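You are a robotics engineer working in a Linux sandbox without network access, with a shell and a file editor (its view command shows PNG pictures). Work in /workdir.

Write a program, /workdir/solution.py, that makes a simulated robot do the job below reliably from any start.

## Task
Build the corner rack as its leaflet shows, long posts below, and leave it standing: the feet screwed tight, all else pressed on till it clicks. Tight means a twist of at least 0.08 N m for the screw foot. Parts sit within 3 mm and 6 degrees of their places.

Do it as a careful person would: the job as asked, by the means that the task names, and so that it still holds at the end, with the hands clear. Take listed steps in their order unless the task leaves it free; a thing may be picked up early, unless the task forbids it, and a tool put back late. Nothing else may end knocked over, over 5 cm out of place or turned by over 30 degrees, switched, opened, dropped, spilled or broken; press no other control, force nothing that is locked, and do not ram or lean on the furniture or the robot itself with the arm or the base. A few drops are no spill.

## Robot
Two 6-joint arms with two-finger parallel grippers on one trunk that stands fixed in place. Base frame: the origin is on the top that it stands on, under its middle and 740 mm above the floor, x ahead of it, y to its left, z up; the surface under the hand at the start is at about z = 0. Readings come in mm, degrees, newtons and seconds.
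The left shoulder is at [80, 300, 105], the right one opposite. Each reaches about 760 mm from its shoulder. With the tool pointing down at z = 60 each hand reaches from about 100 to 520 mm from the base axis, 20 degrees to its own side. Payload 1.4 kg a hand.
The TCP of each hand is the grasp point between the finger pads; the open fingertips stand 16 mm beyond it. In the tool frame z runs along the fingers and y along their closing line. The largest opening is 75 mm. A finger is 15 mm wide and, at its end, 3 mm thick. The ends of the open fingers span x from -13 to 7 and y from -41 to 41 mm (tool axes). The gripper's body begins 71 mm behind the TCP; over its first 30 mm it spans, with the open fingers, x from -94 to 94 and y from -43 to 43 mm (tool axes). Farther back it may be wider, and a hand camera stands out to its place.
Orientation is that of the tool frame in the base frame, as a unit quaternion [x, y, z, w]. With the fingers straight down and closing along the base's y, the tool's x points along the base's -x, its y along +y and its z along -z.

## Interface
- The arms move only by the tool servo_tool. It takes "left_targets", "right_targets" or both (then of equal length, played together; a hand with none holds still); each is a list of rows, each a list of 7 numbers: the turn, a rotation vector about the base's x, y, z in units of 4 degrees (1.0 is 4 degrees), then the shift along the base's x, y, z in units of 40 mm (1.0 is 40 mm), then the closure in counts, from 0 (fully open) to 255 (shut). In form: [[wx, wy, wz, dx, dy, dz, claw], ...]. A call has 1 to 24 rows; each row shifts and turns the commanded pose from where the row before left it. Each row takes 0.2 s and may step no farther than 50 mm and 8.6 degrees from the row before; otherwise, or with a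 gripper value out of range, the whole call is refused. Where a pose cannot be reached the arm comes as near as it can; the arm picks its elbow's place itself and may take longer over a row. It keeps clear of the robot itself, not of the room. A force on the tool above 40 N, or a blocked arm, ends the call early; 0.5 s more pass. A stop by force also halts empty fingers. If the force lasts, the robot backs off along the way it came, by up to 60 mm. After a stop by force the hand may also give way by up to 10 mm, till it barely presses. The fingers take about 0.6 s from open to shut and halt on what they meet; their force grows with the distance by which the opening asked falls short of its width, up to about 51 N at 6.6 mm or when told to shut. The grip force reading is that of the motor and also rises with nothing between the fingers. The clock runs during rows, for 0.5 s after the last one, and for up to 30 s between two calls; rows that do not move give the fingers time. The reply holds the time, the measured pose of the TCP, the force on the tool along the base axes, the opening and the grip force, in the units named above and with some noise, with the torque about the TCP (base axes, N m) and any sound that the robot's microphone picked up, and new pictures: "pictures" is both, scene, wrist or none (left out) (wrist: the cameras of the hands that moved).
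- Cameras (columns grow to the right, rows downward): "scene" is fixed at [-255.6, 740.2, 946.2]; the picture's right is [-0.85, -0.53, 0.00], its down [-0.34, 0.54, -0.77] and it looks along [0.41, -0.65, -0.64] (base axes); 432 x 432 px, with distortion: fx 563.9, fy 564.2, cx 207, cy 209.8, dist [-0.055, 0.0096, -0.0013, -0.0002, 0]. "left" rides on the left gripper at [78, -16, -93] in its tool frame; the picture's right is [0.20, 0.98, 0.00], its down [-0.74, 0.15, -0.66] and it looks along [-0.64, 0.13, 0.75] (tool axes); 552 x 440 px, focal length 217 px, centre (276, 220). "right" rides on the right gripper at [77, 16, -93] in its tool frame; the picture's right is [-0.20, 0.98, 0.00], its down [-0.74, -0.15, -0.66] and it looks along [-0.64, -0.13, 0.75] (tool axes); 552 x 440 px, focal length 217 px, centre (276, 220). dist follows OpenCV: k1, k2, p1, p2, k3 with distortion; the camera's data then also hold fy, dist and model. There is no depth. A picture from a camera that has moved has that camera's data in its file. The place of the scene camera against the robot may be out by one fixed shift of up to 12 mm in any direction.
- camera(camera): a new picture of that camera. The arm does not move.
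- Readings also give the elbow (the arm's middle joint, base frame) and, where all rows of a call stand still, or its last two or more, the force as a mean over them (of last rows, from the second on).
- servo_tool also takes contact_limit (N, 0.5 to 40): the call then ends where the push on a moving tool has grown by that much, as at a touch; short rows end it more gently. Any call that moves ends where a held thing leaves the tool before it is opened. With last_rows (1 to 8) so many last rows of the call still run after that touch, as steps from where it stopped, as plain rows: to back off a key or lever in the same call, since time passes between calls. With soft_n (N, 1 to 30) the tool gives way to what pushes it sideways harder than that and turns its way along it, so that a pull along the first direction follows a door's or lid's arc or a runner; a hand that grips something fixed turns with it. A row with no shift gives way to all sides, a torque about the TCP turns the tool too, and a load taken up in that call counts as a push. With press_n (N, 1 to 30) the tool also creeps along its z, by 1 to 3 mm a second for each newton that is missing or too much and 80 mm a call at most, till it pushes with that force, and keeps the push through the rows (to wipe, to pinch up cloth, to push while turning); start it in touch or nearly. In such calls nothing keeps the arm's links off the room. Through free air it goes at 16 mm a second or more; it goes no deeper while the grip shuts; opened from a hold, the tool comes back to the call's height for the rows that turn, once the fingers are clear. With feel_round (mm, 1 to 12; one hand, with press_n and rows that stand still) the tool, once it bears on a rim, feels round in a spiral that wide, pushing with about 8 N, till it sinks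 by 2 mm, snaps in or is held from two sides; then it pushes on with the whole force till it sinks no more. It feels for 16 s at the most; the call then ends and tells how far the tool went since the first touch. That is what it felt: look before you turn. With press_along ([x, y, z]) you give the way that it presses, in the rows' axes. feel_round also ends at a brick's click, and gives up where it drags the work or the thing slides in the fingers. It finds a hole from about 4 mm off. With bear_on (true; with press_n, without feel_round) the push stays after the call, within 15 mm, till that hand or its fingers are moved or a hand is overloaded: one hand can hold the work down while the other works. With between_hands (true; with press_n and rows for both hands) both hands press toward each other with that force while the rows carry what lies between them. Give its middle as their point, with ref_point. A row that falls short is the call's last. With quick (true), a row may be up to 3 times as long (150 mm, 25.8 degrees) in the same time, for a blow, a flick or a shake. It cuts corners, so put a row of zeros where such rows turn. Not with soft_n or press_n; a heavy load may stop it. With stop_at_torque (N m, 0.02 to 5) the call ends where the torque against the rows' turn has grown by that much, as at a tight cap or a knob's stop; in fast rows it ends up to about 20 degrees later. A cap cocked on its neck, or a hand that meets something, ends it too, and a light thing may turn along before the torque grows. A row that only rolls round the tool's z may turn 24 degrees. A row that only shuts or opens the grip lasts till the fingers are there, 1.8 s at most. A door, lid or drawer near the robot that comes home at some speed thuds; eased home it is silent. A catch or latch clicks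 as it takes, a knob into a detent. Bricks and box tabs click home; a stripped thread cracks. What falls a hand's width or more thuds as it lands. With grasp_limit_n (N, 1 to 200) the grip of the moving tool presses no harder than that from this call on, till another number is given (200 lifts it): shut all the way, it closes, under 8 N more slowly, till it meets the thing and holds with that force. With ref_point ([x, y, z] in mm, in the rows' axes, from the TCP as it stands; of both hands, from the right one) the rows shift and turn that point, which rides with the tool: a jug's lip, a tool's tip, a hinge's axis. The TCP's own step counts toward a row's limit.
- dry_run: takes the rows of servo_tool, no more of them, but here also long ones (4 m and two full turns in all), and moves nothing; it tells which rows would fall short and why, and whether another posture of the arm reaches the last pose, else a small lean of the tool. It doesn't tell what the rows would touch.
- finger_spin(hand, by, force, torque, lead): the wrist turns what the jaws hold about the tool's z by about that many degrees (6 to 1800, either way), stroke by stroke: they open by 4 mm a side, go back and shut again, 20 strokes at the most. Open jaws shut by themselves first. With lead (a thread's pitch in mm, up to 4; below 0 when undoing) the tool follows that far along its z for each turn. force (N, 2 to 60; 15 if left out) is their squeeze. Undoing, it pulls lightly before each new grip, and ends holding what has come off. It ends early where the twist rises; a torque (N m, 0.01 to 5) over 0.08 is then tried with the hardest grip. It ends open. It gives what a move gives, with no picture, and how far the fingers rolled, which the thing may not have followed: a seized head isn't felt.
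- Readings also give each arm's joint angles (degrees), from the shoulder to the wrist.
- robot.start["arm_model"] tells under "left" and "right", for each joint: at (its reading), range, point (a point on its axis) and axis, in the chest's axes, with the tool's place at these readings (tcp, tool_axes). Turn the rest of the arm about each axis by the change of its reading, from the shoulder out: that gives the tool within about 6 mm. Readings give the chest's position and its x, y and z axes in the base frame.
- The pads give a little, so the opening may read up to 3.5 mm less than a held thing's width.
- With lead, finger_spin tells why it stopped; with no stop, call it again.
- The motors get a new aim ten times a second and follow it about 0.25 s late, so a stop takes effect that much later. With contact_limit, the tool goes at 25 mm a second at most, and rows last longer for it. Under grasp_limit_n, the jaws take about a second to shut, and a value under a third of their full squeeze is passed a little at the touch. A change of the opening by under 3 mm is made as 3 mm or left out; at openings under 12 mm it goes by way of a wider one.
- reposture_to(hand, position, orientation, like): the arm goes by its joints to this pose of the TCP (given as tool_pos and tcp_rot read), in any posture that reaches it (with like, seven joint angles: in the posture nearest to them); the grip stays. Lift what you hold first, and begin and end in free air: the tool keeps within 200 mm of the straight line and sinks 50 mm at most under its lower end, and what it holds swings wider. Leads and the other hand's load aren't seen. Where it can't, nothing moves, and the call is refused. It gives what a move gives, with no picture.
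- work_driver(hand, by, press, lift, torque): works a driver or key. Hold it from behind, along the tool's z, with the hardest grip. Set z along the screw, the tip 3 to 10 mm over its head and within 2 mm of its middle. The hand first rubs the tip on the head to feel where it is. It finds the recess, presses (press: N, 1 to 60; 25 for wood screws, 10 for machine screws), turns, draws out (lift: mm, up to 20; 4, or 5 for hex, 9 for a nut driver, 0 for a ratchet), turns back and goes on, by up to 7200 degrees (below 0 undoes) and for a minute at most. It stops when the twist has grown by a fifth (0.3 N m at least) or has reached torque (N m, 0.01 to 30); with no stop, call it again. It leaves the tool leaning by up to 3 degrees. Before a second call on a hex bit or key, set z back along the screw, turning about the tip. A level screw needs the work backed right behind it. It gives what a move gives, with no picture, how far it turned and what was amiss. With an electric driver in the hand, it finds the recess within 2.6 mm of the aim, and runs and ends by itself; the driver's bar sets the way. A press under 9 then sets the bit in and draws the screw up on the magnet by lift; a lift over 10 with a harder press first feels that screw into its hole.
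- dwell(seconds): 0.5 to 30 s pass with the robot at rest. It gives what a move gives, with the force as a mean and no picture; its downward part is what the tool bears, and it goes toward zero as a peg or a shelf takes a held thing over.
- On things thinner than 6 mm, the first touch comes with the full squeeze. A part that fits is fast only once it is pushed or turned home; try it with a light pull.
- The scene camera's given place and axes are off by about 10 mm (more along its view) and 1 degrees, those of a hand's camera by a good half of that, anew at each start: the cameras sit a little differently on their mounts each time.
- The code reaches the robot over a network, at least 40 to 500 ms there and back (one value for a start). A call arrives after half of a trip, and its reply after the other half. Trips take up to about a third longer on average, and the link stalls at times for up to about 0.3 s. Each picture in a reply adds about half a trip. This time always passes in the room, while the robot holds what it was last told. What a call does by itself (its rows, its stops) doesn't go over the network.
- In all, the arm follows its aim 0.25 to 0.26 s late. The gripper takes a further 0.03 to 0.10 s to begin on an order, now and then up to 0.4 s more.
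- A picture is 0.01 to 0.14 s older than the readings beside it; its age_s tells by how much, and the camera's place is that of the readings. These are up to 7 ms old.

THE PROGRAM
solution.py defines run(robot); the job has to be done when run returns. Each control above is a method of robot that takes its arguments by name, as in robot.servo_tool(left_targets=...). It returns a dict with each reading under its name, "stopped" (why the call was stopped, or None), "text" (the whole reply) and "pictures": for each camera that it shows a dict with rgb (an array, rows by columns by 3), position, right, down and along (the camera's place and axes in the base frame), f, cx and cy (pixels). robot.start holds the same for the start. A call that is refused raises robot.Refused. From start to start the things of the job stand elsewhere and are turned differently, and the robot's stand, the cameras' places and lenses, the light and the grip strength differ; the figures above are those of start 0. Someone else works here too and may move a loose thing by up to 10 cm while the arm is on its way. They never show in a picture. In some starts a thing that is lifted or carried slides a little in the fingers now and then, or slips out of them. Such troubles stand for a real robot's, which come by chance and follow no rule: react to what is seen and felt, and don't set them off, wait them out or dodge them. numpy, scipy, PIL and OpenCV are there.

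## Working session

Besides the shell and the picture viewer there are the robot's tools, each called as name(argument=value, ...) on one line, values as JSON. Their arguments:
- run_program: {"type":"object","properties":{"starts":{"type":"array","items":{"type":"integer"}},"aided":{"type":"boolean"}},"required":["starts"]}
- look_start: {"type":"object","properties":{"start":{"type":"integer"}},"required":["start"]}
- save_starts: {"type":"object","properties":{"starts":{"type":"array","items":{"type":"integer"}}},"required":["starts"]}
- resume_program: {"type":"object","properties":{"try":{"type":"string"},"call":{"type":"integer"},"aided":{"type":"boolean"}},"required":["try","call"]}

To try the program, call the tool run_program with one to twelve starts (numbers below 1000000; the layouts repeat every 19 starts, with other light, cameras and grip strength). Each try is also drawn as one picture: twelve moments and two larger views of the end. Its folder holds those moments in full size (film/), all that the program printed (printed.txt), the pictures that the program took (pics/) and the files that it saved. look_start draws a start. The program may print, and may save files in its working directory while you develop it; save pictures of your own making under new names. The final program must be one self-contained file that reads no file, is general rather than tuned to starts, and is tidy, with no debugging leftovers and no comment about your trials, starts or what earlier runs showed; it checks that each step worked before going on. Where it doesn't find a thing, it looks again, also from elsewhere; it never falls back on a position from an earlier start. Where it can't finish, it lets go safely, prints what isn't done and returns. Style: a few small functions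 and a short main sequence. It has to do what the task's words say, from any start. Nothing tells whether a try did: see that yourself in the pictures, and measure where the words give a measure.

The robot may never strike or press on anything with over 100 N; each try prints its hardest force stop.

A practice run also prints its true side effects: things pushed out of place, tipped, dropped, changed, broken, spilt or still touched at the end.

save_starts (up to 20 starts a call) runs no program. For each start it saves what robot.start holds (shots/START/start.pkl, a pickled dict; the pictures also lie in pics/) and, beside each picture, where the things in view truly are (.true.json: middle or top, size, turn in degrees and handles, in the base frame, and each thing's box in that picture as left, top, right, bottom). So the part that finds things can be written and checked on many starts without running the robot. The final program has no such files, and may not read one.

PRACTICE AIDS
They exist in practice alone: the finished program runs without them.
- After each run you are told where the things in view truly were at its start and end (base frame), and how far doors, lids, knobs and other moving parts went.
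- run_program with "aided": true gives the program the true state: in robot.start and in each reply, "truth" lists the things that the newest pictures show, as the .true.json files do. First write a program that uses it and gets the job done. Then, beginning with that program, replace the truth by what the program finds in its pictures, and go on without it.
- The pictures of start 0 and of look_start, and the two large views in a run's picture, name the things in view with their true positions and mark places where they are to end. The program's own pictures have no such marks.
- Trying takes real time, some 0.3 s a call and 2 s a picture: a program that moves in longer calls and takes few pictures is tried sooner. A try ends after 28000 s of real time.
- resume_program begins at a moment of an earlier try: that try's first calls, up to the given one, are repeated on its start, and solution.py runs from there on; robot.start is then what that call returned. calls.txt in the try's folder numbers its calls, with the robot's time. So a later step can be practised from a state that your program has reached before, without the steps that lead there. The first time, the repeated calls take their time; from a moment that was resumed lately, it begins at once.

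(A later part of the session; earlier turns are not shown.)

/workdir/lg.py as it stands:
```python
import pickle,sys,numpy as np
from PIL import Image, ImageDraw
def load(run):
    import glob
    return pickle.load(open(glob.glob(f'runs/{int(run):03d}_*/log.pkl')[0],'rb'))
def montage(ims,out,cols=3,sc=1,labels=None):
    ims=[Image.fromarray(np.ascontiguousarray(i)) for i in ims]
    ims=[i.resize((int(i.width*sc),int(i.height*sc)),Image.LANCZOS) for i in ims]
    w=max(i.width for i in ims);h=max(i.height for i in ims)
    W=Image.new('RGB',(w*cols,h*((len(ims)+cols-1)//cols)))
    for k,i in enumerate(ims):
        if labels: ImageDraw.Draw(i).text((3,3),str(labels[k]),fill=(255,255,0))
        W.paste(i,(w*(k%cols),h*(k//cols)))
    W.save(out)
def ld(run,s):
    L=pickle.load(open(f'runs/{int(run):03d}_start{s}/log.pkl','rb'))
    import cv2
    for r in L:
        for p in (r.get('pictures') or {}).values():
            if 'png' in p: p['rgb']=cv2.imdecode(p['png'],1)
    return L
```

```bash
cd /workdir; cat src/g_plan.py
```

```text
# ---------------------------------------------------------------- planning

MARGIN, BACK = 16.0, 36.0  # the clearance kept on the way, and the length of a straight approach
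SPARE, RISE = 14.0, 28.0  # how much wider than a part the fingers open, and how far it is lifted straight up
SHUT, BLADE, TIP = 4.0, 1.0, (-1, 0, 17)  # the openings of fingers that press on something or push it along, and their tip
NUDGE, PUSHES = 8, (18, 23, 31)  # newtons with which a part is eased into its socket, and pushed till it clicks
SLACK = 2.5  # the mm and degrees by which a part in the hand may eat into the margins that were planned for it
SPINS = turn(2, np.arange(0, 360, 15))


class Scene:
    """The parts of the job and the fixed things around them."""

    def __init__(self, arms):
        self.arms, self.link, self.parts, self.fixtures, self.setbacks = arms, arms[0].link, [], [], 0

    def add(self, name, shape, T, carrier=None):
        self.parts.append(Part(name, shape, T))
        self.parts[-1].hand_to(carrier)
        return self.parts[-1]

    def named(self, name):
        return [part for part in self.parts if part.name == name]

    def loose(self, name):
        return [part for part in self.named(name) if not part.fitted]

    def the(self, name):
        return self.named(name)[0]

    def held(self, arm):
        return next((part for part in self.parts if part.carrier is arm), None)

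    def seated(self, tray, seat):
        """The part that sits at a seat of a tray, if any."""
        return next((p for p in self.parts if p.fitted and p.carrier is tray and norm(gap(p.seat, seat, p.shape.middle)[3:]) < 1), None)

    def things(self, *left_out):
        """Shapes and poses of the parts, without those that ride on the given parts or arms."""
        return [(p.shape, p.pose) for p in self.parts if not p.lost and not any(map(p.rides_on, left_out))]

    def riding(self, carrier, poses):
        """Shapes and poses of what rides on a part or an arm, were that at the given poses."""
        return [(p.shape, poses @ inv(carrier.pose) @ p.pose) for p in self.parts if p.rides_on(carrier)]

    def besides(self, *parts):
        return [(p.shape, p.pose) for p in self.parts if not p.lost and p not in parts]

    def obstacles(self, arm, *left_out):
        other = arm.other
        return self.things(arm, *left_out) + self.fixtures + [TABLE] + other.body(other.reading, other.opening)

    @contextlib.contextmanager
    def imagined(self):
        """Lets the parts be moved about in thought, and puts them back."""
        saved = [dict(vars(part)) for part in self.parts]
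        try:
            yield
        finally:
            for part, state in zip(self.parts, saved):
                vars(part).update(state)

    def room_for(self, part, poses):
        """The clearance of a part from all else on the table, at each of some poses."""
        return clearances(self.riding(part, poses), self.things(part) + self.fixtures).min(0)

    def free(self, arm, readings):
        """The clearance of an arm and its load at each of some readings."""
        load = self.riding(arm, arm.model.true_pose(readings))
        return arm_clearances(arm.body(readings, arm.opening) + load, self.obstacles(arm)).min(0)


def clearances(moving, obstacles):
    """For each obstacle and each pose of the moving shapes, the distance between them, up to FAR."""
    result = np.full((len(obstacles), *moving[0][1].shape[:-2]), FAR)
    if len(moving[0][1]) > 400:
        return np.hstack([clearances([(s, T[k:k + 400]) for s, T in moving], obstacles) for k in range(0, len(moving[0][1]), 400)])
    for shape, poses in moving:
        centres, points = spot(poses, shape.middle), None
        for row, (obstacle, T) in zip(result, obstacles):
            back = inv(T)
            near = obstacle.distance(place(back, centres), -np.inf) < shape.reach + FAR
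            if near.any():
                points = place(poses, shape.skin) if points is None else points
                pads = shape.pads if obstacle.reach < 700 else 0  # a wall has no corner to poke between the points
                row[near] = np.minimum(row[near], (obstacle.distance(place(back, points[near])) - pads).min(-1))
    return result


def arm_clearances(body, obstacles):
    """The clearances of an arm's body from the obstacles, and last that of its hand from its own upper arm."""
    upper_arm, back = body[0][0], inv(body[0][1])
    return np.vstack([clearances(body[1:], obstacles), clearances([(s, back @ T) for s, T in body[4:]], [(upper_arm, np.eye(4))])])


def route(scene, arm, goal):
    """Postures to pass through, the goal included, that keep the arm and its load clear of everything."""
    ends = np.array([arm.aim, goal])
    end_points, end_free = arm.model.true_pose(ends)[:, :3, 3], scene.free(arm, ends)

    def clear(readings, margin):
        away = norm(arm.model.true_pose(readings)[:, None, :3, 3] - end_points)
        return scene.free(arm, readings) >= np.minimum((end_free - 2 + margin * away / 100).min(1), margin)

    def passable(a, b, margin):
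        line = joint_line(a, b, 10)
        return all(clear(line[k::3], margin).all() for k in range(min(3, len(line))))

    def length(a, b):
        return norm((a - b) * [1, 1, 0.8, 0.5, 0.5, 0.3])

    if passable(*ends, MARGIN):
        return [goal]
    trees = [[[end]] for end in ends]
    for margin, spread in itertools.product((MARGIN, MARGIN * 0.6, MARGIN * 0.3), (1, 2, 0.4, 3)):
        vias = ends[0] + np.clip(RANDOM.uniform(-0.4, 1.4, (150, 1)), 0, 1) * (goal - ends[0])
        vias += spread * (RANDOM.normal(size=(150, 6)) * [6, 8, 8, 10, 8, 10] + [0, -10, 0, -3, 0, 0])
        vias = vias[arm.model.room(vias) > 3]
        vias = vias[clear(vias, margin)]
        for via in vias[np.argsort(length(vias, ends[0]) + length(vias, goal))][:30]:
            nearby = [tree[:1] + sorted(tree[1:], key=lambda path: length(path[-1], via))[:1] for tree in trees]
            joined = [next((path for path in paths if passable(path[-1], via, margin)), None) for paths in nearby]
            if all(joined):
                return [*joined[0][1:], via, *joined[1][::-1]]
            for tree, path in zip(trees, joined):
                tree += [path + [via]] if path else []
    raise Trouble(f"the {arm.name} arm finds no free way")


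class Grips(collections.namedtuple("Grips", "tool style width opening")):
    """Ways to hold a part: the tool's pose in its frame, a cost, the width between the pads and the opening before."""

    @classmethod
    def of(cls, tools, styles, widths, spare=SPARE):
        return cls(np.array(tools), *np.broadcast_arrays(np.zeros(len(tools)) + styles, widths, widths + spare))

    def only(self, chosen):
        return Grips(*(field[chosen] for field in self))


@functools.cache
def grips_for(shape):
    if shape in (TRAY, TOP_TRAY):
        holds = [(side_wall(s, 7.75, 15, [along])[0], 45 * s, abs(along - 52) / 25) for s in (1, -1) for along in (38, 52, 68, 88)]
        holds += [(arc(SIDE + 8.2, 15, [a])[0], a + 90, 0.3 + abs(a) / 12) for a in ((-12, 0, 12) if shape is TOP_TRAY else (-24, -12, 0, 12, 24))]
        ways = [(tool_at(p, along + flip, tilt) @ shift(z=-8), cost + abs(tilt) / 80)
                for p, along, cost in holds for flip in (0, 180) for tilt in (-12, 0, 12, 24, 34, 44)]
        width = 2.5
    elif shape is RAIL:
        x, bend = RAIL_SOCKETS[0, 0], norm(RAIL_SOCKETS[0])
        ways = [(shift(-x) @ turn(2, a) @ shift(bend, 0, 44.2) @ turn(1, side) @ tool_at((0, 0, 0), 90 + flip, tilt) @ shift(z=-14),
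                 abs(a) / 25 + abs(side) / 90 + abs(tilt) / 60)
                for a in (-12, 0, 12) for side in range(-105, 106, 15) for flip in (0, 180) for tilt in (-15, 0, 15, 30, 42)]
        width = 6.4
    else:
        height, depths, width = {FOOT: (22, [12], 27.2), FINIAL: (21, [11], 21.0)}.get(shape, (2 * shape.half[2] - 14, [4, 12], 14.0))
        ways = [(tool_at((0, 0, height + 3 * abs(np.sin(np.radians(2 * tilt)))), 0, tilt) @ shift(z=-depth), abs(tilt) / 70 + depth / 40)
                for tilt in (-100, -90, -80, -70, -60, -52, -25, -12, 0, 10, 20, 28, 36, 44, 64, 72, 80, 90, 100) for depth in depths]
    grips = Grips.of(*zip(*ways), width)
    return grips.only(clearances(fingers_at(grips.tool, grips.opening), [(shape, np.eye(4))])[0] > 1)


def leaning_tools(count):
    """Random turns of the tool that point more down than sideways."""
    return tool_at((0, 0, 0), RANDOM.uniform(0, 360, count), 48 * RANDOM.random(count) ** 0.7, RANDOM.uniform(0, 360, count))


def rough_grips(part):
    """Ways to lift a small part from any side, good enough to lay it down elsewhere."""
    count = 60000 if part.shape in (FOOT, FINIAL) else 9000
    tools, spare = leaning_tools(count), RANDOM.choice([5.5, 5.5, 9, SPARE], count)
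    pieces = [place(part.pose, piece) for piece in part.shape.pieces]
    corners = np.vstack(pieces)
    if part.shape in (FOOT, FINIAL):
        across = tools[:, :3, 1].astype("f4") @ corners.T.astype("f4")
        a, b = corners[across.argmin(1)], corners[across.argmax(1)]
    else:
        rods = np.array([piece.reshape(2, -1, 3).mean(1) for piece in pieces])[RANDOM.integers(len(pieces), size=count)]
        along = rods[:, 1] - rods[:, 0]
        tools[:, :3, 1] = unit(np.cross(tools[:, :3, 2], along))
        tools[:, :3, 0] = np.cross(tools[:, :3, 1], tools[:, :3, 2])
        middle = rods[:, 0] + along * RANDOM.uniform(0.15, 0.85, (count, 1))
        a, b = [middle + tools[:, :3, 1] * grips_for(part.shape).width[0] / 2 * s for s in (-1, 1)]
    skew, width, rake = np.abs(np.einsum("ni,nij->jn", b - a, tools[:, :3, :3]))
    tools[:, :3, 3] = (a + b) / 2
    tools = tools @ shift(1 + RANDOM.uniform(-1, 1, count) * np.maximum(3.5 - skew / 2, 0), 0, rake / 2 - TIP[2])
    lowest = place(tools, box((-8, 6), [0], [TIP[2]]))[..., 2].min(1) - np.abs(tools[:, 2, 1]) * ((width + spare) / 2 + 3)
    bite, slant = np.minimum((lowest - corners[:, 2].min() - 0.5) / -tools[:, 2, 2], 6), np.hypot(skew, rake) / width
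    style = 3 / np.maximum(bite, 1) + 2 * slant + 8 / spare + norm((a + b) / 2 - part.middle) / 30 - 1
    grips = Grips.of(inv(part.pose) @ tools @ shift(z=bite), style, width, spare).only((bite > 1.5) & (skew < 10) & (slant < 0.5))
    return grips.only(clearances(fingers_at(grips.tool, grips.opening), [(part.shape, np.eye(4))])[0] > 2)


def equals(shape):
    """The turns that leave a part as it is."""
    if shape in (LONG_POST, SHORT_POST):
        return np.vstack([SPINS, SPINS @ shift(z=2 * shape.half[2]) @ turn(0, 180)])
    return SPINS if shape in (FOOT, FINIAL) else np.eye(4)[None]


def station_costs(arm, tools, opening, obstacles, slack=0.0):
    """How awkward it is to bring the hand to each pose along its fingers and to rise from it; inf if impossible."""
    costs, first, opening = np.zeros(len(tools)), None, np.broadcast_to(opening, len(tools))
    for share, before, after in ((1, 0, 0), (0.3, 0, BACK / 2), (0.3, 0, BACK), (0.3, RISE, 0)):
        possible = np.flatnonzero(np.isfinite(costs))
        readings = arm.model.reading_for(shift(z=before) @ tools[possible] @ shift(z=-after))
        first = readings if first is None else first
        room = np.where(np.abs(readings - first[possible]).max(-1) < 40, arm.model.room(readings) + slack, 0)
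        costs[possible] += np.where(room > 2.5, 2 * share / np.maximum(room, 1), np.inf)
        readings, possible = readings[room > 2.5], possible[room > 2.5]
        if len(possible):
            clear = arm_clearances(arm.body(readings, opening[possible]), obstacles) + slack
            costs[possible] += share * np.where(clear > 0.2, 6 / (np.abs(clear) + 2) - 6 / (FAR + 2), np.inf).sum(0)
    return costs


def grip_costs(arm, grips, poses, obstacles):
    """The costs of gripping or letting go a part at each of some poses (rows) in each way (columns)."""
    tools = poses[:, None] @ grips.tool
    return station_costs(arm, tools.reshape(-1, 4, 4), np.tile(grips.opening, len(poses)), obstacles).reshape(tools.shape[:2])


def push_costs(arm, tools, costs):
    """What a firm push down at some tool poses adds to their costs; inf if the arm may not aim that far."""
    possible, result = np.isfinite(costs), np.full(costs.shape, np.inf)
    if possible.any():
        strain = arm.strain(tools[possible], -PUSHES[1] * UP, TIP)
        aims = arm.model.reading_for(tools[possible]) + strain
        allowed = (joint_room(aims) > 0.5) & (arm_clearances(arm.body(aims, 20), MOUNTS).min(0) > 3)
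        result[possible] = np.where(allowed, np.abs(strain).max(-1) / 20, np.inf)
    return result


def best_ways(arm, grips, T, obstacles, count=40):
    """The cheapest ways to grip or let go a part at a pose, with what each costs there."""
    costs = grip_costs(arm, grips, T[None], obstacles)[0] + grips.style
    return grips._replace(style=costs).only(np.argsort(costs)[:min(count, np.isfinite(costs).sum())])


class Errand:
    """Bringing a part to a goal with one arm, past the obstacles as they stand now."""

    def __init__(self, scene, arm, part, goal, grips=None):
        self.arm, self.part, self.obstacles, self.ways = arm, part, scene.obstacles(arm, part), equals(part.shape)
        grips = grips or grips_for(part.shape)
        costs = grip_costs(arm, grips, goal @ self.ways, self.obstacles) + grips.style
        costs = (costs + (push_costs(arm, (goal @ self.ways)[:, None] @ grips.tool, costs) if part.shape.tint is BRASS else 0)).min(0)
        costs += RANDOM.uniform(0, 2 * scene.setbacks, len(costs))  # after a setback another grip gets its chance
        self.grips = grips._replace(style=costs).only(np.isfinite(costs))
        self.cost, self.grip = self.plan(part.pose)

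    def plan(self, T):
        """The cost and the best grip, if the part lay at T."""
        costs = grip_costs(self.arm, self.grips, T @ self.ways, self.obstacles) + self.grips.style
        if not np.isfinite(costs).any():
            return np.inf, None
        way, grip = np.unravel_index(costs.argmin(), costs.shape)
        return costs.min(), self.grips.only(grip)._replace(tool=self.ways[way] @ self.grips.tool[grip])


def errands_for(scene, parts, goal, grips=None):
    """The ways to bring one of some parts to a goal, cheapest first."""
    errands = [Errand(scene, arm, part, goal, grips) for part in parts for arm in scene.arms]
    return sorted(errands, key=lambda errand: (errand.cost, norm(errand.part.middle - errand.arm.base)))


def tips_at(tools, points, opening):
    """Tool poses, turned as given, that have the lowest corner of the fingertips at the level of points and their middle over them."""
    tips = place(tools, box((-8, 6), (-3 - opening / 2, 3 + opening / 2), [TIP[2]]))
    return shift(*(points - np.c_[tips.mean(1)[:, :2], tips[..., 2].min(1)]).T) @ tools


def touches(arm, points, tilts):
    """Tool poses that set the nearly shut fingertips on any of some points, from various sides."""
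    k, toward, tilt, roll = grid(range(len(points)), [-25, 0, 25], tilts, [-90, -45, 0, 45, 90])
    return tips_at(tool_at((0, 0, 0), heading(points[k] - arm.base) + toward, tilt, roll), points[k], SHUT)


def choose_views(scene, arm, points, count, apart_from=()):
    """Readings from which an arm's camera sees the points well, each from another direction."""
    centre, number = points.mean(0), 600
    toward = heading(centre - arm.base) + RANDOM.uniform(-45, 45, number)
    tools = tool_at((0, 0, 0), toward, RANDOM.uniform(-10, 55, number), RANDOM.uniform(-110, 110, number))
    distance = RANDOM.uniform(170, 250, (number, 1)) + norm(points - centre).max() / 2
    tools[:, :3, 3] = centre - (tools @ arm.model.mount @ shift(*(distance * unit(np.array([0, -0.55, 1]))).T))[:, :3, 3]
    readings = arm.model.reading_for(tools)
    readings = readings[arm.model.room(readings) > 5][:120]
    views = [View(arm, q) for q in readings[scene.free(arm, readings) > FAR - 1][:50]] if len(readings) else []
    if not views:
        return []
    blockers, rays = scene.things() + arm.other.body(arm.other.reading, arm.other.opening), np.array([v.camera[:3, 3] - centre for v in views])
    worth = np.array([v.sees(points, blockers).mean() for v in views]) * unit(rays)[:, 2].clip(0.3, 0.7) ** 0.5 / norm(rays)
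    chosen, taken = [], [unit(p - centre) for p in apart_from]
    for _ in range(count):
        novelty = np.min([norm(np.cross(unit(rays), ray)) for ray in taken], axis=0) if taken else 1
        best = np.argmax(worth * (novelty + 0.1))
        chosen, taken = chosen + [views[best].reading], taken + [unit(rays[best])]
    return chosen
```

```bash
cd /workdir; cat src/h_skills.py
```

```text
# ---------------------------------------------------------------- looking, picking and putting

RESTING, LAID_DOWN, IN_HAND = [2, 2, 4, 4, 4, 0.5], [2, 2, 12, 5, 5, 0.5], [1, 6, 1, 3, 0.5, 3]
SOCKET, PEG = 14.0, 12.0  # the depth of a socket, and the length of the peg of a foot or a finial


class Missing(Trouble):
    """A part is not where it was last seen."""

    def __init__(self, part, what="is not where it was"):
        super().__init__(f"the {part.name} {what}")
        self.part = part


class Unreachable(Trouble):
    """The hands find no way to move a part."""


def travel(scene, arm, goal):
    """Takes an arm along a free way to the given readings."""
    arm.follow(route(scene, arm, goal))
    arm.aim = arm.aim - arm.lead / 4  # a stop leaves the robot's command some way off the aim; this wears that off


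def park(scene, arm):
    goal = polar(arm, *PARKED)
    if norm(goal - arm.aim) > 3:
        travel(scene, arm, goal)


def park_both(scene):
    first, second = sorted(scene.arms, key=lambda a: -a.pose[2, 3])
    with contextlib.suppress(Trouble):
        park(scene, first)
    park(scene, second)
    park(scene, first)


def refit(scene, part, shots, doubt, axes=np.eye(4)):
    """The fit of a part, and of all that is fast with it, near its known pose; while that is poor, it is tried again from other poses."""
    group = [p for p in scene.parts if p is part or p.root is part.root and p.shape is not FOOT]
    attached = [(p.shape, inv(part.pose) @ p.pose) for p in group if p is not part]
    blockers = scene.besides(*group) + [pair for arm in {s.arm.other for s in shots} for pair in arm.body(arm.reading, arm.opening)]
    blockers += [(SHADE, arm.pose) for arm in scene.arms if part.carrier is arm]

    def guesses():
        by_holes = trays_in(shots[0], part.middle[2]).get(part.name.split()[0]) if "tray" in part.name else None
        yield from [by_holes.pose] if by_holes and lean(inv(part.pose) @ by_holes.pose) < 30 else []
        for step in RANDOM.normal(size=(12, 6)) * doubt @ np.kron(np.eye(2), axes[:3, :3]).T * np.linspace(0, 1.5, 12)[:, None]:
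            yield nudge(part.pose, step, part.shape.middle)

    best = Fit(part.shape, part.pose, shots, doubt, blockers, (6, 4, 3, 2, 1.5, 1.5), axes, attached)
    for guess in guesses() if best.quality < 0.6 else []:
        fit = Fit(part.shape, guess, shots, doubt, blockers, (10, 7, 4, 3, 2, 1.5), axes, attached)
        best = fit if fit.hits > 1.15 * best.hits else best
        if best.quality > 0.6:
            break
    best.err = truth_err(part, best.pose)  # DEV
    return best


def measure(scene, part, shots, doubt=RESTING, axes=np.eye(4)):
    """Corrects a part's pose from new pictures."""
    fit = refit(scene, part, shots, doubt, axes=axes)
    print(f"   measure {part.name} q{fit.quality:.2f} h{fit.hits}", gap(fit.pose, part.pose, part.shape.middle), "err", fit.err)  # DEV
    if fit.quality < 0.4:
        raise Missing(part)
    part.shift_to(fit.pose if part.carrier else rested(part.shape, fit.pose))


def measure_together(scene, arm, part, tray, shots):
    """Corrects the poses of a held part and of the tray that it goes to. The other hand's camera may be a little out."""
    things, doubts = (part, tray), np.r_[IN_HAND, 1, 1, 4, 4, 4, 2, 1, 1, 1, 2.5, 2.5, 2.5]
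    fits = [(k, shot, refit(scene, thing, [shot], ANY_WAY)) for k, thing in enumerate(things) for shot in shots]
    print("   together", part.name, [(k, s.arm.name[0], round(f.quality, 2), f.hits, f.err) for k, s, f in fits])  # DEV
    fits = [(k, shot, fit) for k, shot, fit in fits if fit.quality > 0.4 and fit.hits > 9]
    fits = [entry for entry in fits if entry[1].arm is arm or sum(entry[1] is shot for _, shot, _ in fits) == 2]
    for k, thing in enumerate(things):
        if not any(k == seen for seen, _, _ in fits):
            raise Missing(thing)
    axes, guesses = np.kron(np.eye(2), arm.pose[:3, :3]), [thing.pose for thing in things]
    pinch = spot(inv(part.pose), arm.pose[:3, 3])

    def unpack(x):
        held, base, slip = (x * doubts).reshape(3, 6)
        return [nudge(guesses[0], axes @ held, pinch), nudge(guesses[1], base, TRAY.middle)], nudge(np.eye(4), slip, arm.pose[:3, 3])

    def misses(x):
        poses, slip = unpack(x)
        return np.concatenate([x] + [fit.weights @ gap(fit.pose, poses[k] if shot.arm is arm else slip @ poses[k], things[k].shape.middle)
                                     for k, shot, fit in fits])

    solution = least_squares(misses, np.zeros(18), loss="soft_l1", f_scale=2.5)
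    dump("together", part=scene.parts.index(part), tray=scene.parts.index(tray), arm=arm.name, shots=[s.k for s in shots], scene=scene, out=unpack(solution.x)[0])  # DEV
    print("      ", solution.x * doubts, round(solution.cost, 1))  # DEV
    for thing, T in zip(things, unpack(solution.x)[0]):
        thing.shift_to(T)


def grasp(scene, arm, part, grip):
    """Shuts the fingers on a part in a given way."""
    arm.open_to(grip.opening)
    travel(scene, arm, arm.model.reading_for(part.pose @ grip.tool @ shift(z=-BACK)))
    measure(scene, part, [arm.look()], ANY_WAY if part.carrier is arm.other else RESTING)
    tool = part.pose @ grip.tool
    arm.settle(tool @ shift(z=-BACK / 2), 1.5)
    if arm.settle(tool, 0.9, (0, 0, 12)) > 4:
        raise Missing(part, "is not met where it was seen")
    arm.grip()
    print(f"   gripped {part.name} at {arm.opening} of {grip.width:.1f}", gap(tool, arm.pose))  # DEV
    if not 0.4 * grip.width < arm.opening < grip.width + 3:
        raise Missing(part)
    part.grip = grip


def check_hold(scene, arm, part):
    """Makes sure that a part is still between the fingers, and sees how one that sticks far out sits there."""
    if arm.opening < 0.4 * part.grip.width:
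        raise Missing(part, "has slipped out")
    if part.shape.reach > 60:
        with contextlib.suppress(Missing):
            measure(scene, part, [arm.look()], IN_HAND, arm.pose)


def fetch(scene, arm, part, grip):
    """Picks a part up."""
    if scene.held(arm):
        put_back(scene, arm, scene.held(arm))
    grasp(scene, arm, part, grip)
    part.origin, part.carrier, part.offset, part.seat = part.pose, arm, inv(grip.tool), None
    arm.settle(shift(z=RISE) @ arm.pose, 4)
    check_hold(scene, arm, part)


def release(arm, opening):
    """Opens the fingers and backs the hand off along them."""
    tool = arm.pose
    arm.follow([arm.reading], 6)
    arm.open_to(opening)
    arm.glide(tool @ shift(z=-BACK))


def carry(scene, arm, part, goal):
    """Takes a held part to some way above a goal. Returns the goal, turned as the arm reaches it best."""
    goals = goal @ equals(part.shape)
    costs = station_costs(arm, shift(z=4) @ goals @ inv(part.offset), part.grip.width, scene.obstacles(arm), SLACK)
    costs += np.minimum(push_costs(arm, goals @ inv(part.offset), costs), 20) * (part.shape.tint is BRASS)
    if not np.isfinite(costs.min()):
        raise Trouble(f"the {part.name} cannot be put in its place as it is held")
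    hovers = arm.model.reading_for(shift(z=RISE + np.linspace(0, part.shape.reach / 4, 6)) @ goals[costs.argmin()] @ inv(part.offset))
    travel(scene, arm, hovers[np.flatnonzero(arm.model.room(hovers) > 2.5).max(initial=0)])
    check_hold(scene, arm, part)
    return goals[costs.argmin()]


def touch_down(arm, tool, point):
    """Lowers a point of the tool on the line to a pose till it meets something. Returns how far above that it is."""
    for height, within in ((SOCKET + 9, 1.5), (SOCKET + 4, 0.8)):
        arm.settle(shift(z=height) @ tool, within, point)
    lead = arm.lead
    for height in np.arange(SOCKET, -8, -3):
        arm.follow([arm.model.reading_for(shift(z=height) @ tool) + lead], 2)
        above = gap(arm.pose, tool, point)[5]
        if above > height + 6:
            break
    print("      down", height, gap(arm.pose, tool, point), arm.read("ft_force"))  # DEV
    return above


def set_down(scene, arm, part, goal):
    """Sets a held part down gently and sees how it lies."""
    goal = carry(scene, arm, part, goal)
    touch_down(arm, goal @ inv(part.offset), spot(part.offset, part.shape.middle))
    part.carrier, part.offset = None, goal
    release(arm, part.grip.opening)
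    measure(scene, part, [arm.look()], LAID_DOWN)


def table_spots(count):
    """Random places and headings on the table."""
    x, y, yaw = RANDOM.uniform([130, -520, 0], [540, 260, 360], (count, 3)).T
    return shift(x, y) @ turn(2, yaw)


def put_back(scene, arm, part):
    """Sets a held part down where it lay, or else in the same way on any free spot."""
    home = part.origin @ part.grip.tool @ part.offset
    corners = place(home, part.shape.skin)
    spots = table_spots(900) @ shift(*-corners.mean(0)[:2], -corners[:, 2].min()) @ home
    goals = np.vstack([[home], spots[scene.room_for(part, spots) > 20]])
    costs = station_costs(arm, goals @ inv(part.offset), part.grip.opening, scene.obstacles(arm), SLACK)
    set_down(scene, arm, part, home if np.isfinite(costs[0]) else goals[costs.argmin()])


def relocate(scene, part, spots, awkwardness, grips):
    """Moves a part to the best of some poses on the table; `awkwardness` tells what the next step would cost there."""
    grips = grips.only(lean(spots[0] @ grips.tool) > 130)
    spots, options = spots[scene.room_for(part, spots) > 20][:400], []
    for arm in scene.arms:
        obstacles = scene.obstacles(arm, part)
        ways = best_ways(arm, grips, part.pose, obstacles, 200)
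        ways = ways.only(np.unique(np.geomspace(1, max(len(ways.style), 1), 20).astype(int))[:len(ways.style)] - 1)
        for T in spots if len(ways.style) else []:
            costs = grip_costs(arm, ways, T[None], obstacles)[0] + ways.style
            cost = costs.min() + (awkwardness(T) if np.isfinite(costs.min()) else 0)
            if np.isfinite(cost):
                options.append((cost, arm, ways.only(costs.argmin()), T))
                if len(options) % 5 == 0:
                    break
    if not options:
        raise Unreachable(f"there is no better place for the {part.name}")
    _, arm, grip, T = min(options, key=lambda option: option[0])
    print("   relocate", part.name, arm.name, part.middle, spot(T, part.shape.middle), np.array([o[0] for o in options]))  # DEV
    fetch(scene, arm, part, grip)
    set_down(scene, arm, part, T)
    park(scene, arm)


def off_wall(scene, part):
    """How far the middle of a part is from the wall on the right."""
    return scene.fixtures[0][0].distance(part.middle[None])[0]


def ground_map(scene, arm, part, cell=4, reach=80):
    """Around a part: how pinched the fingers are at each spot, a toll for passing it, and the tolls from there to open ground."""
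    spots = part.middle + np.stack(grid(*[np.arange(-reach, reach + 1) * cell] * 2, [0]), 1).reshape(2 * reach + 1, -1, 3)
    away, pinch = norm(spots - arm.base), 0
    cramp = np.maximum(np.abs(away - 340) - 190, 0) ** 2 + np.maximum(100 - spots[..., 0], 0) ** 2
    for shape, T in scene.things(part) + scene.fixtures:
        room, tall = shape.distance(place(inv(T), spots), 100), shape.half[2] > 100
        cramp += np.maximum((50 if tall else 35) - room, 0) ** 2 + 5000 * np.maximum(7 - room, 0)
        pinch += np.maximum((19 if tall else 16) - room, 0)
    toll, left = 1 + cramp * away / 30000, np.where(cramp > 0, 1e6, 0)
    for _ in range(120):
        left = np.minimum(left, minimum_filter(left, 3) + toll)
    return [lambda moves, m=m: map_coordinates(m, np.moveaxis(moves[..., :2] / cell + reach, -1, 0), order=1) for m in (pinch, toll, left)]


def ways_out(scene, arm, part):
    """Moves of a lying part toward open ground within an arm's reach, best first, each with whether to roll it by its top."""
    pinch, toll, left = ground_map(scene, arm, part)
    toward, length = grid(np.arange(0, 360, 8), [20, 35, 70][:2 if off_wall(scene, part) < 40 else 3])
    ahead, across, along = arc(1, 0, toward), unit(np.cross(part.pose[:3, 2], UP)), np.linspace(0, length, 16).T[..., None]
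    rolling = np.tanh(4 * ahead @ across)[:, None]  # it sets off across its axis
    paths = ahead[:, None] * along + (rolling * across - np.abs(rolling) * ahead)[:, None] * np.minimum(along, 15)
    gain = left(paths[:, 0]) - left(paths[:, -1])
    gain -= (toll(paths).mean(1) * length / 8 + 2) * RANDOM.uniform(1, 1.2 + scene.setbacks / 3, len(length))
    back, here, forth = pinch(np.outer([-10, 0, 10], across))
    roll, pinched = across if forth < back else -across, here - min(back, forth) > 3 + RANDOM.uniform(0, 2 * scene.setbacks)
    order = [k for k in np.argsort(-gain) if gain[k] > -30 - left(paths[k, :1])]
    early = [k for k in order if not pinched or gain[k] > 0 and ahead[k] @ roll > 0.6]
    first, last = [[(ahead[k] * length[k], False) for k in order if (k in early) == is_early] for is_early in (True, False)]
    return first + [(roll, True)] * (part.shape is not RAIL) + last


def plan_push(scene, arm, part, tools, move, on_top, count=700):
    """The way of the fingertips, turned like one of some tools, to move a part; None if there is none."""
    skin, ahead, tools = place(part.pose, part.shape.skin), unit(move), RANDOM.choice(tools, count)
    if on_top:
        top, radius = skin[skin[:, 2] > skin[:, 2].max() - 0.5].mean(0), part.shape.half[0]
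        behind = RANDOM.uniform(-0.4, 0.5, count) * radius
        starts = tips_at(tools, top - np.outer(behind, ahead) + tools[:, :3, 2] * [6, 6, 0] + RANDOM.uniform(-2, 2, (count, 3)) * [1, 1, 0], BLADE)
        costs, strokes = -behind, 2 * (behind + 0.6 * radius)
    else:
        centre = skin.mean(0) - [0, 4 * (off_wall(scene, part) < 35), 0]  # pushed on the wall's side, it turns away from the wall
        spots = RANDOM.uniform([-14, -12, 3], [-6, 12, max(centre[2] - 3, 3)], (count, 3)) + [((skin - centre) @ ahead).min(), 0, 0]
        starts = tips_at(tools, centre * [1, 1, 0] + skin[:, 2].min() * UP + place(turn(2, heading(ahead)), spots), BLADE)
        offsets = spot(starts, TIP) - centre
        aside = np.abs(np.cross(ahead, offsets - tools[:, :3, 2] * (offsets[:, 2] / tools[:, 2, 2])[:, None])[:, 2])
        costs, strokes = np.where(aside < 12, aside, np.inf), np.full(count, norm(move) + 7)
    costs += 4 * np.abs(np.sin(np.radians(2 * (heading(tools[:, :3, 1]) - heading(ahead)))))
    costs += station_costs(arm, starts, BLADE, scene.obstacles(arm, *[part] * on_top))
    for share in (1, 0.65, 0.3):
        possible = np.isfinite(costs)
        ends = shift(*np.outer(ahead, share * strokes[possible])) @ starts[possible]
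        costs[possible] += station_costs(arm, ends, BLADE, scene.obstacles(arm, part)) / 3
    best = costs.argmin()
    return shift(*np.outer(ahead, np.arange(0, strokes[best] + 2, 4))) @ starts[best] if np.isfinite(costs[best]) else None


def push_out(scene, part):
    """Pushes or rolls a part that the fingers cannot get round some way toward open ground."""
    arm, before = min(scene.arms, key=lambda a: norm(part.middle - a.base)), part.middle
    tools = tips_at(leaning_tools(15000), part.middle + [0, max(12 - off_wall(scene, part), 0), 4], BLADE)
    tools = np.vstack([tools[np.isfinite(station_costs(arm, tools, BLADE, scene.obstacles(arm, part)))], tools[:20]])
    for move, on_top in ways_out(scene, arm, part):
        way = plan_push(scene, arm, part, tools, move, on_top)
        if way is not None:
            break
    else:
        raise Unreachable(f"the fingers cannot get at the {part.name}")
    print("   push out", part.name, part.middle, round(heading(part.pose[:3, 2])), on_top, move, spot(way[0], TIP) - part.middle, way[0][:3, 2], len(way))  # DEV
    arm.open_to(BLADE)
    travel(scene, arm, arm.model.reading_for(way[0] @ shift(z=-BACK)))
    measure(scene, part, [arm.look()])
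    way = shift(*(part.middle - before) * [1, 1, 0]) @ way
    for tool in [way[0] @ shift(z=-14), way[0] @ shift(z=-7), shift(z=4 * on_top) @ way[0]]:
        arm.settle(tool, 1.5, TIP, tries=3)
    if on_top:
        spring = gap(arm.model.true_pose(arm.leaning(way[0], -UP, TIP)), way[0], TIP)[3:]  # a slip off the top flicks it by this, per newton
        arm.follow(arm.leaning(way, -min(5, 16 / norm(spring)) * UP, TIP) + arm.lead, 3)
        print("      rolled", gap(arm.pose, way[-1], TIP), arm.read("ft_force"))  # DEV
    for tool in [] if on_top else way[1:]:
        if norm(arm.read("ft_force")) < 7:
            arm.glide(tool, 3)
            print("      pushed", gap(arm.pose, tool, TIP), arm.read("ft_force"))  # DEV
    arm.follow(arm.model.reading_for(arm.pose @ shift(z=[0, -BACK / 2, -BACK])), 10)
    part.pose, part.lost = shift(*move) @ part.pose, True
```

```bash
cd /workdir; cat off.py; cat ed.py; tail -40 runs/050_start80/log.txt; grep -n "site\|relocat\|lay" runs/050_start80/log.txt | head
```

```text
"""offline helpers: rebuild arms/shots from a logged run"""
import os,pickle,time,numpy as np,cv2
from lib import *
from lg import *
np.set_printoptions(precision=1,suppress=True,linewidth=200)
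class FR:
    def __init__(s,L): s.start=L[0]
def shots_of(L,upto=None,link=None,arms=None):
    if link is None:
        link=Link(FR(L)); arms=link.arms
    out=[]
    for k,r in enumerate(L[:upto]):
        if 'left_tool_pos' in r: link.state=r
        if k:
            for a in arms:
                p=(r.get('pictures') or {}).get(a.name)
                if p is not None:
                    s=Shot(a,p['rgb']); s.k=k; s.truth=r.get('truth'); out.append(s)
    return link,arms,out
def truth_of(L,upto=None):
    T={}
    for r in L[:upto]:
        for t in r.get('truth') or []:
            T.setdefault((t['name'],tuple(t['centre'])),t)
    return list(T.values())
def setup(run,start,n=29):
    L=ld(run,start); link,arms,shots=shots_of(L)
    S=[[s for s in shots if s.arm is a][:len(SURVEY[a.name])] if run>9 else [s for s in shots if s.arm is a] for a in arms]
    for a,ss in zip(arms,S): a.table_tone=table_tone(ss)
    f=f'cache/{run}_{start}.pkl'
    if not os.path.exists(f):
        sightings=[Sighting(n,s,f) for ss in S for s in ss for n,f in trays_in(s).items()]
        trays=calibrate(arms,sightings,[fingertip_pixels(ss) for ss in S])
        pickle.dump(([a.model.errors for a in arms],trays),open(f,'wb'))
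    errs,trays=pickle.load(open(f,'rb'))
    for a,e in zip(arms,errs): a.model=a.model.with_errors(e)
    for s in shots: s.locate()
    return L,arms,S,shots,trays
def draw(shot,items,sc=2,crop=None,flip=True):
    im=cv2.resize(shot.rgb,None,fx=sc,fy=sc,interpolation=cv2.INTER_CUBIC)
    for pts,col in items:
        for p in (np.asarray(pts).reshape(-1,2)+.5)*sc-.5:
            if 0<=p[0]<im.shape[1]-1 and 0<=p[1]<im.shape[0]-1: im[int(round(p[1])),int(round(p[0]))]=col
    if crop is not None:
        c,h=crop; im=np.pad(im,((h*sc,h*sc),(h*sc,h*sc),(0,0))); x,y=(np.clip(c,0,[551,439])*sc).astype(int); im=im[y:y+2*h*sc,x:x+2*h*sc]
    return im[::-1,::-1] if flip else im
SETS=(0,2,4,6,8,11,12,14,16,17)
def true_block(tr):
    f=np.array([t['centre'] for t in tr if 'foot' in t['name']]); yaw=[t['yaw'] for t in tr if 'foot' in t['name']][0]+90
    return shift(*f.mean(0)[:2])@turn(2,yaw)@shift(105)
def offline_scene(st,run=9):
    L,arms,S,shots,trays=setup(run,st); sc=Scene(arms); sc.fixtures=find_fixtures(S[0]+S[1],trays); link=arms[0].link
    link.state=dict(link.state)
    for a in arms: put(a,polar(a,*PARKED))
    return sc,arms,trays,S,L
def put(a,q):
    T=links(a.base,q)[-1]; a.link.state[a.name+'_tool_pos']=T[:3,3]; a.link.state[a.name+'_tcp_rot']=Rotation.from_matrix(T[:3,:3]).as_quat(); a.aim=q
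def from_state(run,start,tag):
    import lib
    L=ld(run,start)
    if 'left' not in (L[0].get('pictures') or {}) or 'left_tool_pos' not in L[0]: L[0]=pickle.load(open('shots/0/start.pkl','rb'))
    link=Link(FR(L)); link.state=dict(link.state)
    st=pickle.load(open(f'runs/{run:03d}_start{start}/state_{tag}.pkl','rb'))
    src=open('dev.py').read(); ns=dict(vars(lib)); exec(src[src.index('def restore'):],ns)
    sc=ns['restore'](link,st)
    for a in link.arms: put(a,a.aim)
    return sc,link.arms,L
def stock(start):
    import lib
    link=Link(FR([pickle.load(open(f'shots/{start}/start.pkl','rb'))])); link.state=dict(link.state)
    st=pickle.load(open(f'cache/stock_{start}.pkl','rb'))
    src=open('dev.py').read(); ns=dict(vars(lib)); exec(src[src.index('def restore'):],ns)
    sc=ns['restore'](link,st)
    for a in link.arms: put(a,polar(a,*PARKED))
    return sc,*link.arms
def stocked(): return sorted(int(f[6:-4]) for f in os.listdir('cache') if f.startswith('stock_'))
def replay(run,start,tag,ks):
    """scene as at a mark, and shots of given calls"""
    sc,arms,L=from_state(run,start,tag); link=arms[0].link; out=[]
    for k in ks:
        link.state=next(L[j] for j in range(k,0,-1) if 'left_tool_pos' in L[j]); n=L[k]['kw']['camera']
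        s=Shot([a for a in arms if a.name==n][0],L[k]['pictures'][n]['rgb']); s.truth=L[k].get('truth'); s.k=k; s.state=link.state; out.append(s)
    return sc,out,L
def overlay(s,shape,T,col=(0,255,0)):
    p,n=(sharp_edges if shape.tint is None else outline)(s,shape,T,[]); return s.project(place(T,p)),col
def sub(f,a,b,n=1):
    f=f if '.' in f else [__import__('glob').glob('src/%s*.py'%f)][0][0]
    s=open(f).read(); assert a in s,(f,a); open(f,'w').write(s.replace(a,b,n))
def redef(f,name,text):
    """replace top-level def/class name by text"""
    import re,glob
    f=glob.glob('src/%s*.py'%f)[0]; s=open(f).read()
    m=re.search(r'^(@.*\n)*(def|class) %s\b'%name,s,re.M); assert m,name
    e=re.search(r'\n\n\n(?=\S)',s[m.end():]); end=m.end()+e.start()+1 if e else len(s)
    new=s[:m.start()]+text.strip('\n')+'\n'+s[end:] if text.strip() else s[:m.start()].rstrip('\n')+'\n'+s[end:]
    open(f,'w').write(new)
def remeth(f,name,text):
    import re,glob
    f=glob.glob('src/%s*.py'%f)[0]; s=open(f).read()
    m=re.search(r'^(    @.*\n)*    def %s\b'%name,s,re.M); assert m,name
    e=re.search(r'\n\n(?=    [@d]|\n)',s[m.end():]); end=m.end()+e.start()+1 if e else len(s)
    open(f,'w').write(s[:m.start()]+text.strip('\n')+'\n'+s[end:])
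   seek: lost [] 6
== guard rail right [132.6 -65.2   3.6] 6.2 tilt 61
the right arm finds no free way; trying again
   seek: lost [] 6
== guard rail right [132.6 -65.2   3.6] 15.7 tilt 61
the right arm finds no free way; trying again
Traceback (most recent call last):
  File "solution.py", line 2296, in run
    try: experiment(robot)
         ~~~~~~~~~~^^^^^^^
  File "solution.py", line 2342, in experiment
    print('STEP',k,step[0],'call',len(robot.log)-1,'t',x.link.state['time']); persist(sc,*step[1:]); x.mark(k)
                                                                              ~~~~~~~^^^^^^^^^^^^^^
  File "solution.py", line 2247, in persist
    raise trouble
  File "solution.py", line 2241, in persist
    step(scene, *arguments)
    ~~~~^^^^^^^^^^^^^^^^^^^
  File "solution.py", line 2185, in press_on
    part = scene.seated(tray, seat) or put_in(scene, name, tray, seat)
                                       ~~~~~~^^^^^^^^^^^^^^^^^^^^^^^^^
  File "solution.py", line 2133, in put_in
    arm, part = take_for(scene, name, tray.pose @ seat)
                ~~~~~~~~^^^^^^^^^^^^^^^^^^^^^^^^^^^^^^^
  File "solution.py", line 2101, in take_for
    fetch(scene, errands[0].arm, errands[0].part, errands[0].grip)
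    ~~~~~^^^^^^^^^^^^^^^^^^^^^^^^^^^^^^^^^^^^^^^^^^^^^^^^^^^^^^^^^
  File "solution.py", line 1456, in fetch
    grasp(scene, arm, part, grip)
    ~~~~~^^^^^^^^^^^^^^^^^^^^^^^^
  File "solution.py", line 1430, in grasp
    travel(scene, arm, arm.model.reading_for(part.pose @ grip.tool @ shift(z=-BACK)))
    ~~~~~~^^^^^^^^^^^^^^^^^^^^^^^^^^^^^^^^^^^^^^^^^^^^^^^^^^^^^^^^^^^^^^^^^^^^^^^^^^^
  File "solution.py", line 1348, in travel
    arm.follow(route(scene, arm, goal))
               ~~~~~^^^^^^^^^^^^^^^^^^
  File "solution.py", line 1154, in route
    raise Trouble(f"the {arm.name} arm finds no free way")
<run_path>.Trouble: the right arm finds no free way

31:   relocate grey tray right [350.4 -94.6  15. ] [322.5 -99.3  15. ] [6.9 6.7 6.7 6.8 6.4 5.4 5.4 5.2 5.5 5.5]
51:   site 280 -80 75 31.4 [7.1 2.7 2.7 2.8 2.8 2.2 2.9 0.8 6.3 1.1]
52:   relocate guard rail right [487.1 -99.4   3.6] [131.5 -67.6   3.8] [12.7 12.3 14.3 10.1 11.7]
59:   relocate finial left [ 207.2 -211.4   10.4] [154.6  70.2  10.4] [14.2 16.  15.5 16.  12.1 15.8 13.3 15.2 12.5 13.8]
219:   relocate finial right [ 235.7 -415.1   10.4] [ 465.2 -101.7   10.4] [52.7 52.4]
224:   relocate finial right [ 467.9 -101.8   10.4] [ 418.7 -171.4   10.4] [20.7 16.7 13.3 13.8 19.3 10.2 14.3 15.6 12.7 12.2]
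```

```bash
cd /workdir; cat src/f_arm.py; sed -n 1,140p src/a_geo.py | grep -n "def \|^[A-Z_, ]* =" 
```

```text
# ---------------------------------------------------------------- driving the arms

BASES = {"left": np.array([60.0, 300.0, 0.0]), "right": np.array([60.0, -300.0, 0.0])}
GIVE = np.degrees(1 / np.array([80.0, 80, 80, 10, 10, 10]))  # degrees off its aim at which a joint gives one N m
PLAY = np.array([1.0, 1.5, 2.0, 4.0, 3.5, 3.0])  # most degrees by which a load and friction hold a joint off its aim
ROW_UNITS, ROW_TURN, QUICK_TURN, ROW_SHIFT = np.array([4, 4, 4, 40, 40, 40]), 7.0, 16.0, 30.0


class Stopped(Trouble):
    """The robot ended a move early."""


class Link:
    """The robot's controls, keeping the newest readings and whether a click was heard."""

    def __init__(self, robot):
        self.robot, self.state, self.clicked = robot, robot.start, False
        self.arms = [Arm(self, name) for name in BASES]

    def call(self, control, **arguments):
        try:
            self.state = getattr(self.robot, control)(**arguments)
        except self.robot.Refused as refusal:
            raise Trouble(f"the robot refused {control}: {refusal}") from refusal
        self.clicked |= "snap" in str(self.state.get("heard"))
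        return self.state


class Arm:
    """One arm. Poses given to it are true poses; it works out the readings that belong to them."""

    def __init__(self, link, name):
        self.link, self.name, self.base, self.claw, self.table_tone = link, name, BASES[name], 0, None
        self.aim, picture = self.reading, link.state["pictures"][name]
        camera = pose(np.transpose([picture[k] for k in ("right", "down", "along")]), picture["position"])
        self.model = Calibration(self.base, self.reading, inv(self.read_pose) @ camera)

    def read(self, key):
        return self.link.state[f"{self.name}_{key}"]

    @property
    def read_pose(self):
        return pose(Rotation.from_quat(self.read("tcp_rot")).as_matrix(), self.read("tool_pos"))

    @property
    def reading(self):
        return joints_for(self.base, self.read_pose)

    @property
    def pose(self):
        return self.model.true_pose(self.reading)

    @property
    def opening(self):
        return self.read("gripper_width")

    @property
    def other(self):
        return next(arm for arm in self.link.arms if arm is not self)

    def body(self, readings, opening):
        """The arm's shapes and their poses, from the upper arm to the fingers."""
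        *frames, side, tool = self.model.true_links(readings)
        hand = [(SIDE_MOTOR, side), (GRIP_MOTOR, tool), (CAMERAS[self.name], tool), (PALM, tool)]
        return [*zip(LINKS, frames), *hand, *fingers_at(tool, opening)]

    def look(self):
        return Shot(self, self.link.robot.camera(camera=self.name)["pictures"][self.name]["rgb"])

    def follow(self, aims, pace=ROW_SHIFT, rest=1, **options):
        """Commands these joint readings one after another, by at most `pace` mm a row, then rests."""
        path = [self.aim]
        for aim in aims:
            path += list(joint_line(path[-1], np.clip(aim, JOINT_LOW, JOINT_HIGH), pace, QUICK_TURN if "quick" in options else ROW_TURN)[1:])
        path += path[-1:] * rest
        poses = links(self.base, path)[-1]
        poses[:, :3, 3] = poses[:, :3, 3].round(1)  # the robot rounds its commands like this
        rows = [[*map(float, step / ROW_UNITS), self.claw] for step in gap(poses[1:], poses[:-1])]
        for first in range(0, len(rows), 24):
            reply = self.link.call("servo_tool", **{f"{self.name}_targets": rows[first:first + 24]}, **options)
            if reply["stopped"]:
                self.aim, self.other.aim = self.reading, self.other.reading
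                raise Stopped(reply["stopped"])
            short = re.search(r"out of reach.*?row (\d+).*?short by ([\d.]+).*", reply["text"])
            if short:  # the command stays as near to that row as the arm can come
                row = first + int(short[1])
                self.aim = path[row] + (path[row - 1] - path[row]) * float(short[2]) / max(40 * norm(rows[row - 1][3:6]), float(short[2]), 1)
                raise Stopped(short[0])
        self.aim = path[-1]

    @property
    def lead(self):
        """By how much weight and friction hold the joints off their aims."""
        return np.clip(self.aim - self.reading, -PLAY, PLAY)

    def glide(self, T, pace=10.0):
        """Moves the tool from where it truly is along a straight line, by at most `pace` mm a row."""
        start = self.pose
        step = gap(T, start)
        count = int(max(norm(step[:3]) / (pace / 2), norm(step[3:]) / pace)) + 1
        self.follow(self.model.reading_for(np.array([nudge(start, step * (k + 1) / count) for k in range(count)])) + self.lead)

    def settle(self, T, within=0.8, about=(0, 0, 0), tries=6):
        """Brings the tool to a pose and takes out what the joints' friction leaves over at a point of it. Returns the miss."""
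        for tries_left in range(tries, -1, -1):
            miss = norm((gap(T, self.pose, about) * [1, 1, 1, 1, 1, 0.5]).reshape(2, 3)).max()
            if miss < within or not tries_left:
                return miss
            self.glide(T, np.clip(miss / 3, 3, 10))

    def strain(self, T, force, point=(0, 0, 0)):
        """How far beyond their readings the soft joints must aim for a point of the tool at poses T to push with a force."""
        readings = self.model.reading_for(T)[..., None, :] + np.eye(7, 6, -1) * 0.01
        work = spot(self.model.true_pose(readings), point) @ force / 1000
        return (GIVE + SAG) * (work[..., 1:] - work[..., :1]) / np.radians(0.01)

    def leaning(self, T, force, point=(0, 0, 0)):
        return self.model.reading_for(T) + self.strain(T, force, point)

    def open_to(self, width):
        claw = claw_for(width)
        if claw != self.claw:
            self.claw = claw
            self.follow([], rest=3, grasp_limit_n=200)

    def grip(self, newtons=200):
        self.claw = 255
        self.follow([], rest=6, grasp_limit_n=newtons)


def claw_for(width):
    return int(round(255 * (1 - min(width, OPEN) / OPEN)))


def joint_line(start, goal, pace, degrees=ROW_TURN):
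    """Readings between two postures, close enough together to be rows."""
    poses = links((0, 0, 0), np.linspace(start, goal, 21))[-1]
    steps = gap(poses[1:], poses[:-1]) * 20
    return np.linspace(start, goal, int(max(norm(steps[:, :3]).max() / degrees, norm(steps[:, 3:]).max() / pace)) + 2)


# Survey views as distance and heading from the arm's base, height, tilt, roll and side tilt.
SURVEY = {
    "right": [(420, 18, 180, 22), (430, -4, 180, 22), (330, -6, 165, 9), (230, -8, 160, 4), (150, -8, 150, 6),
              (170, 25, 150, 3), (190, 55, 145, 0), (300, 10, 165, 8), (300, 45, 145, 2), (390, 40, 150, 15),
              (330, 35, 135, 5, 60), (330, 35, 135, 5, -60), (330, 35, 135, 10, 0, 25), (330, 35, 135, 10, 0, -25),
              (400, 32, 135, 35), (270, 30, 140, 0, 30), (270, 30, 140, 0, -30), (340, 62, 140, 5), (420, 58, 150, 20)],
    "left": [(420, -25, 150, 18), (320, -35, 145, 3), (200, -50, 145, 0), (290, -65, 145, 0), (400, -50, 150, 15),
             (270, -45, 130, 0, 60), (270, -45, 130, 0, -60), (270, -45, 130, 5, 0, 25), (270, -45, 130, 5, 0, -25),
             (330, -45, 130, 35)]}
RAISED, PARKED = (337, 0, 165, 10), (250, 0, 200, 20)


def polar(arm, distance, toward, z, *angles):
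    """The readings for a tool pose given as in SURVEY."""
    return arm.model.reading_for(tool_at(arm.base + arc(distance, z, [toward])[0], toward, *angles))


def survey(arm):
    """Pictures of the table from above; the arm ends parked."""
    shots = []
    for view in SURVEY[arm.name]:
        arm.follow([polar(arm, *view)])
        shots.append(arm.look())
    arm.follow([polar(arm, *PARKED)])
    arm.table_tone = table_tone(shots)
    return shots
20:UP = np.array([0.0, 0.0, 1.0])
29:def turn(axis, degrees):
33:    T = np.tile(np.eye(4), np.shape(a) + (1, 1))
39:def shift(x=0.0, y=0.0, z=0.0):
41:    T = np.tile(np.eye(4), p.shape[:-1] + (1, 1))
46:def pose(R, p):
47:    T = shift(*p)
52:def inv(T):
56:def place(T, points):
61:def spot(T, point):
65:def nudge(T, step, about=(0, 0, 0)):
71:def gap(A, B, about=(0, 0, 0)):
77:def norm(v):
81:def unit(v):
85:def heading(v):
89:def lean(T):
94:def grid(*ranges):
101:UPPER_ARM, FOREARM, ELBOW_KINK, WRIST = 264.0, 252.2, 13.77, 74.0
102:SHOULDER, TCP_FROM_WRIST = (20.0, 0.0, 105.0), np.array([44.0, 0.0, 166.3])
103:JOINT_LOW = np.array([-120.0, -88, 25, -88, -88, -118])
104:JOINT_HIGH = np.array([120.0, 118, 175, 88, 88, 118])
107:def links(base, q):
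117:def joints_for(base, T):
121:    R = (turn(2, -swing) @ T)[..., :3, :3]
133:def joint_room(q):
138:def tool_at(point, toward, tilt=0.0, roll=0.0, side=0.0):
```

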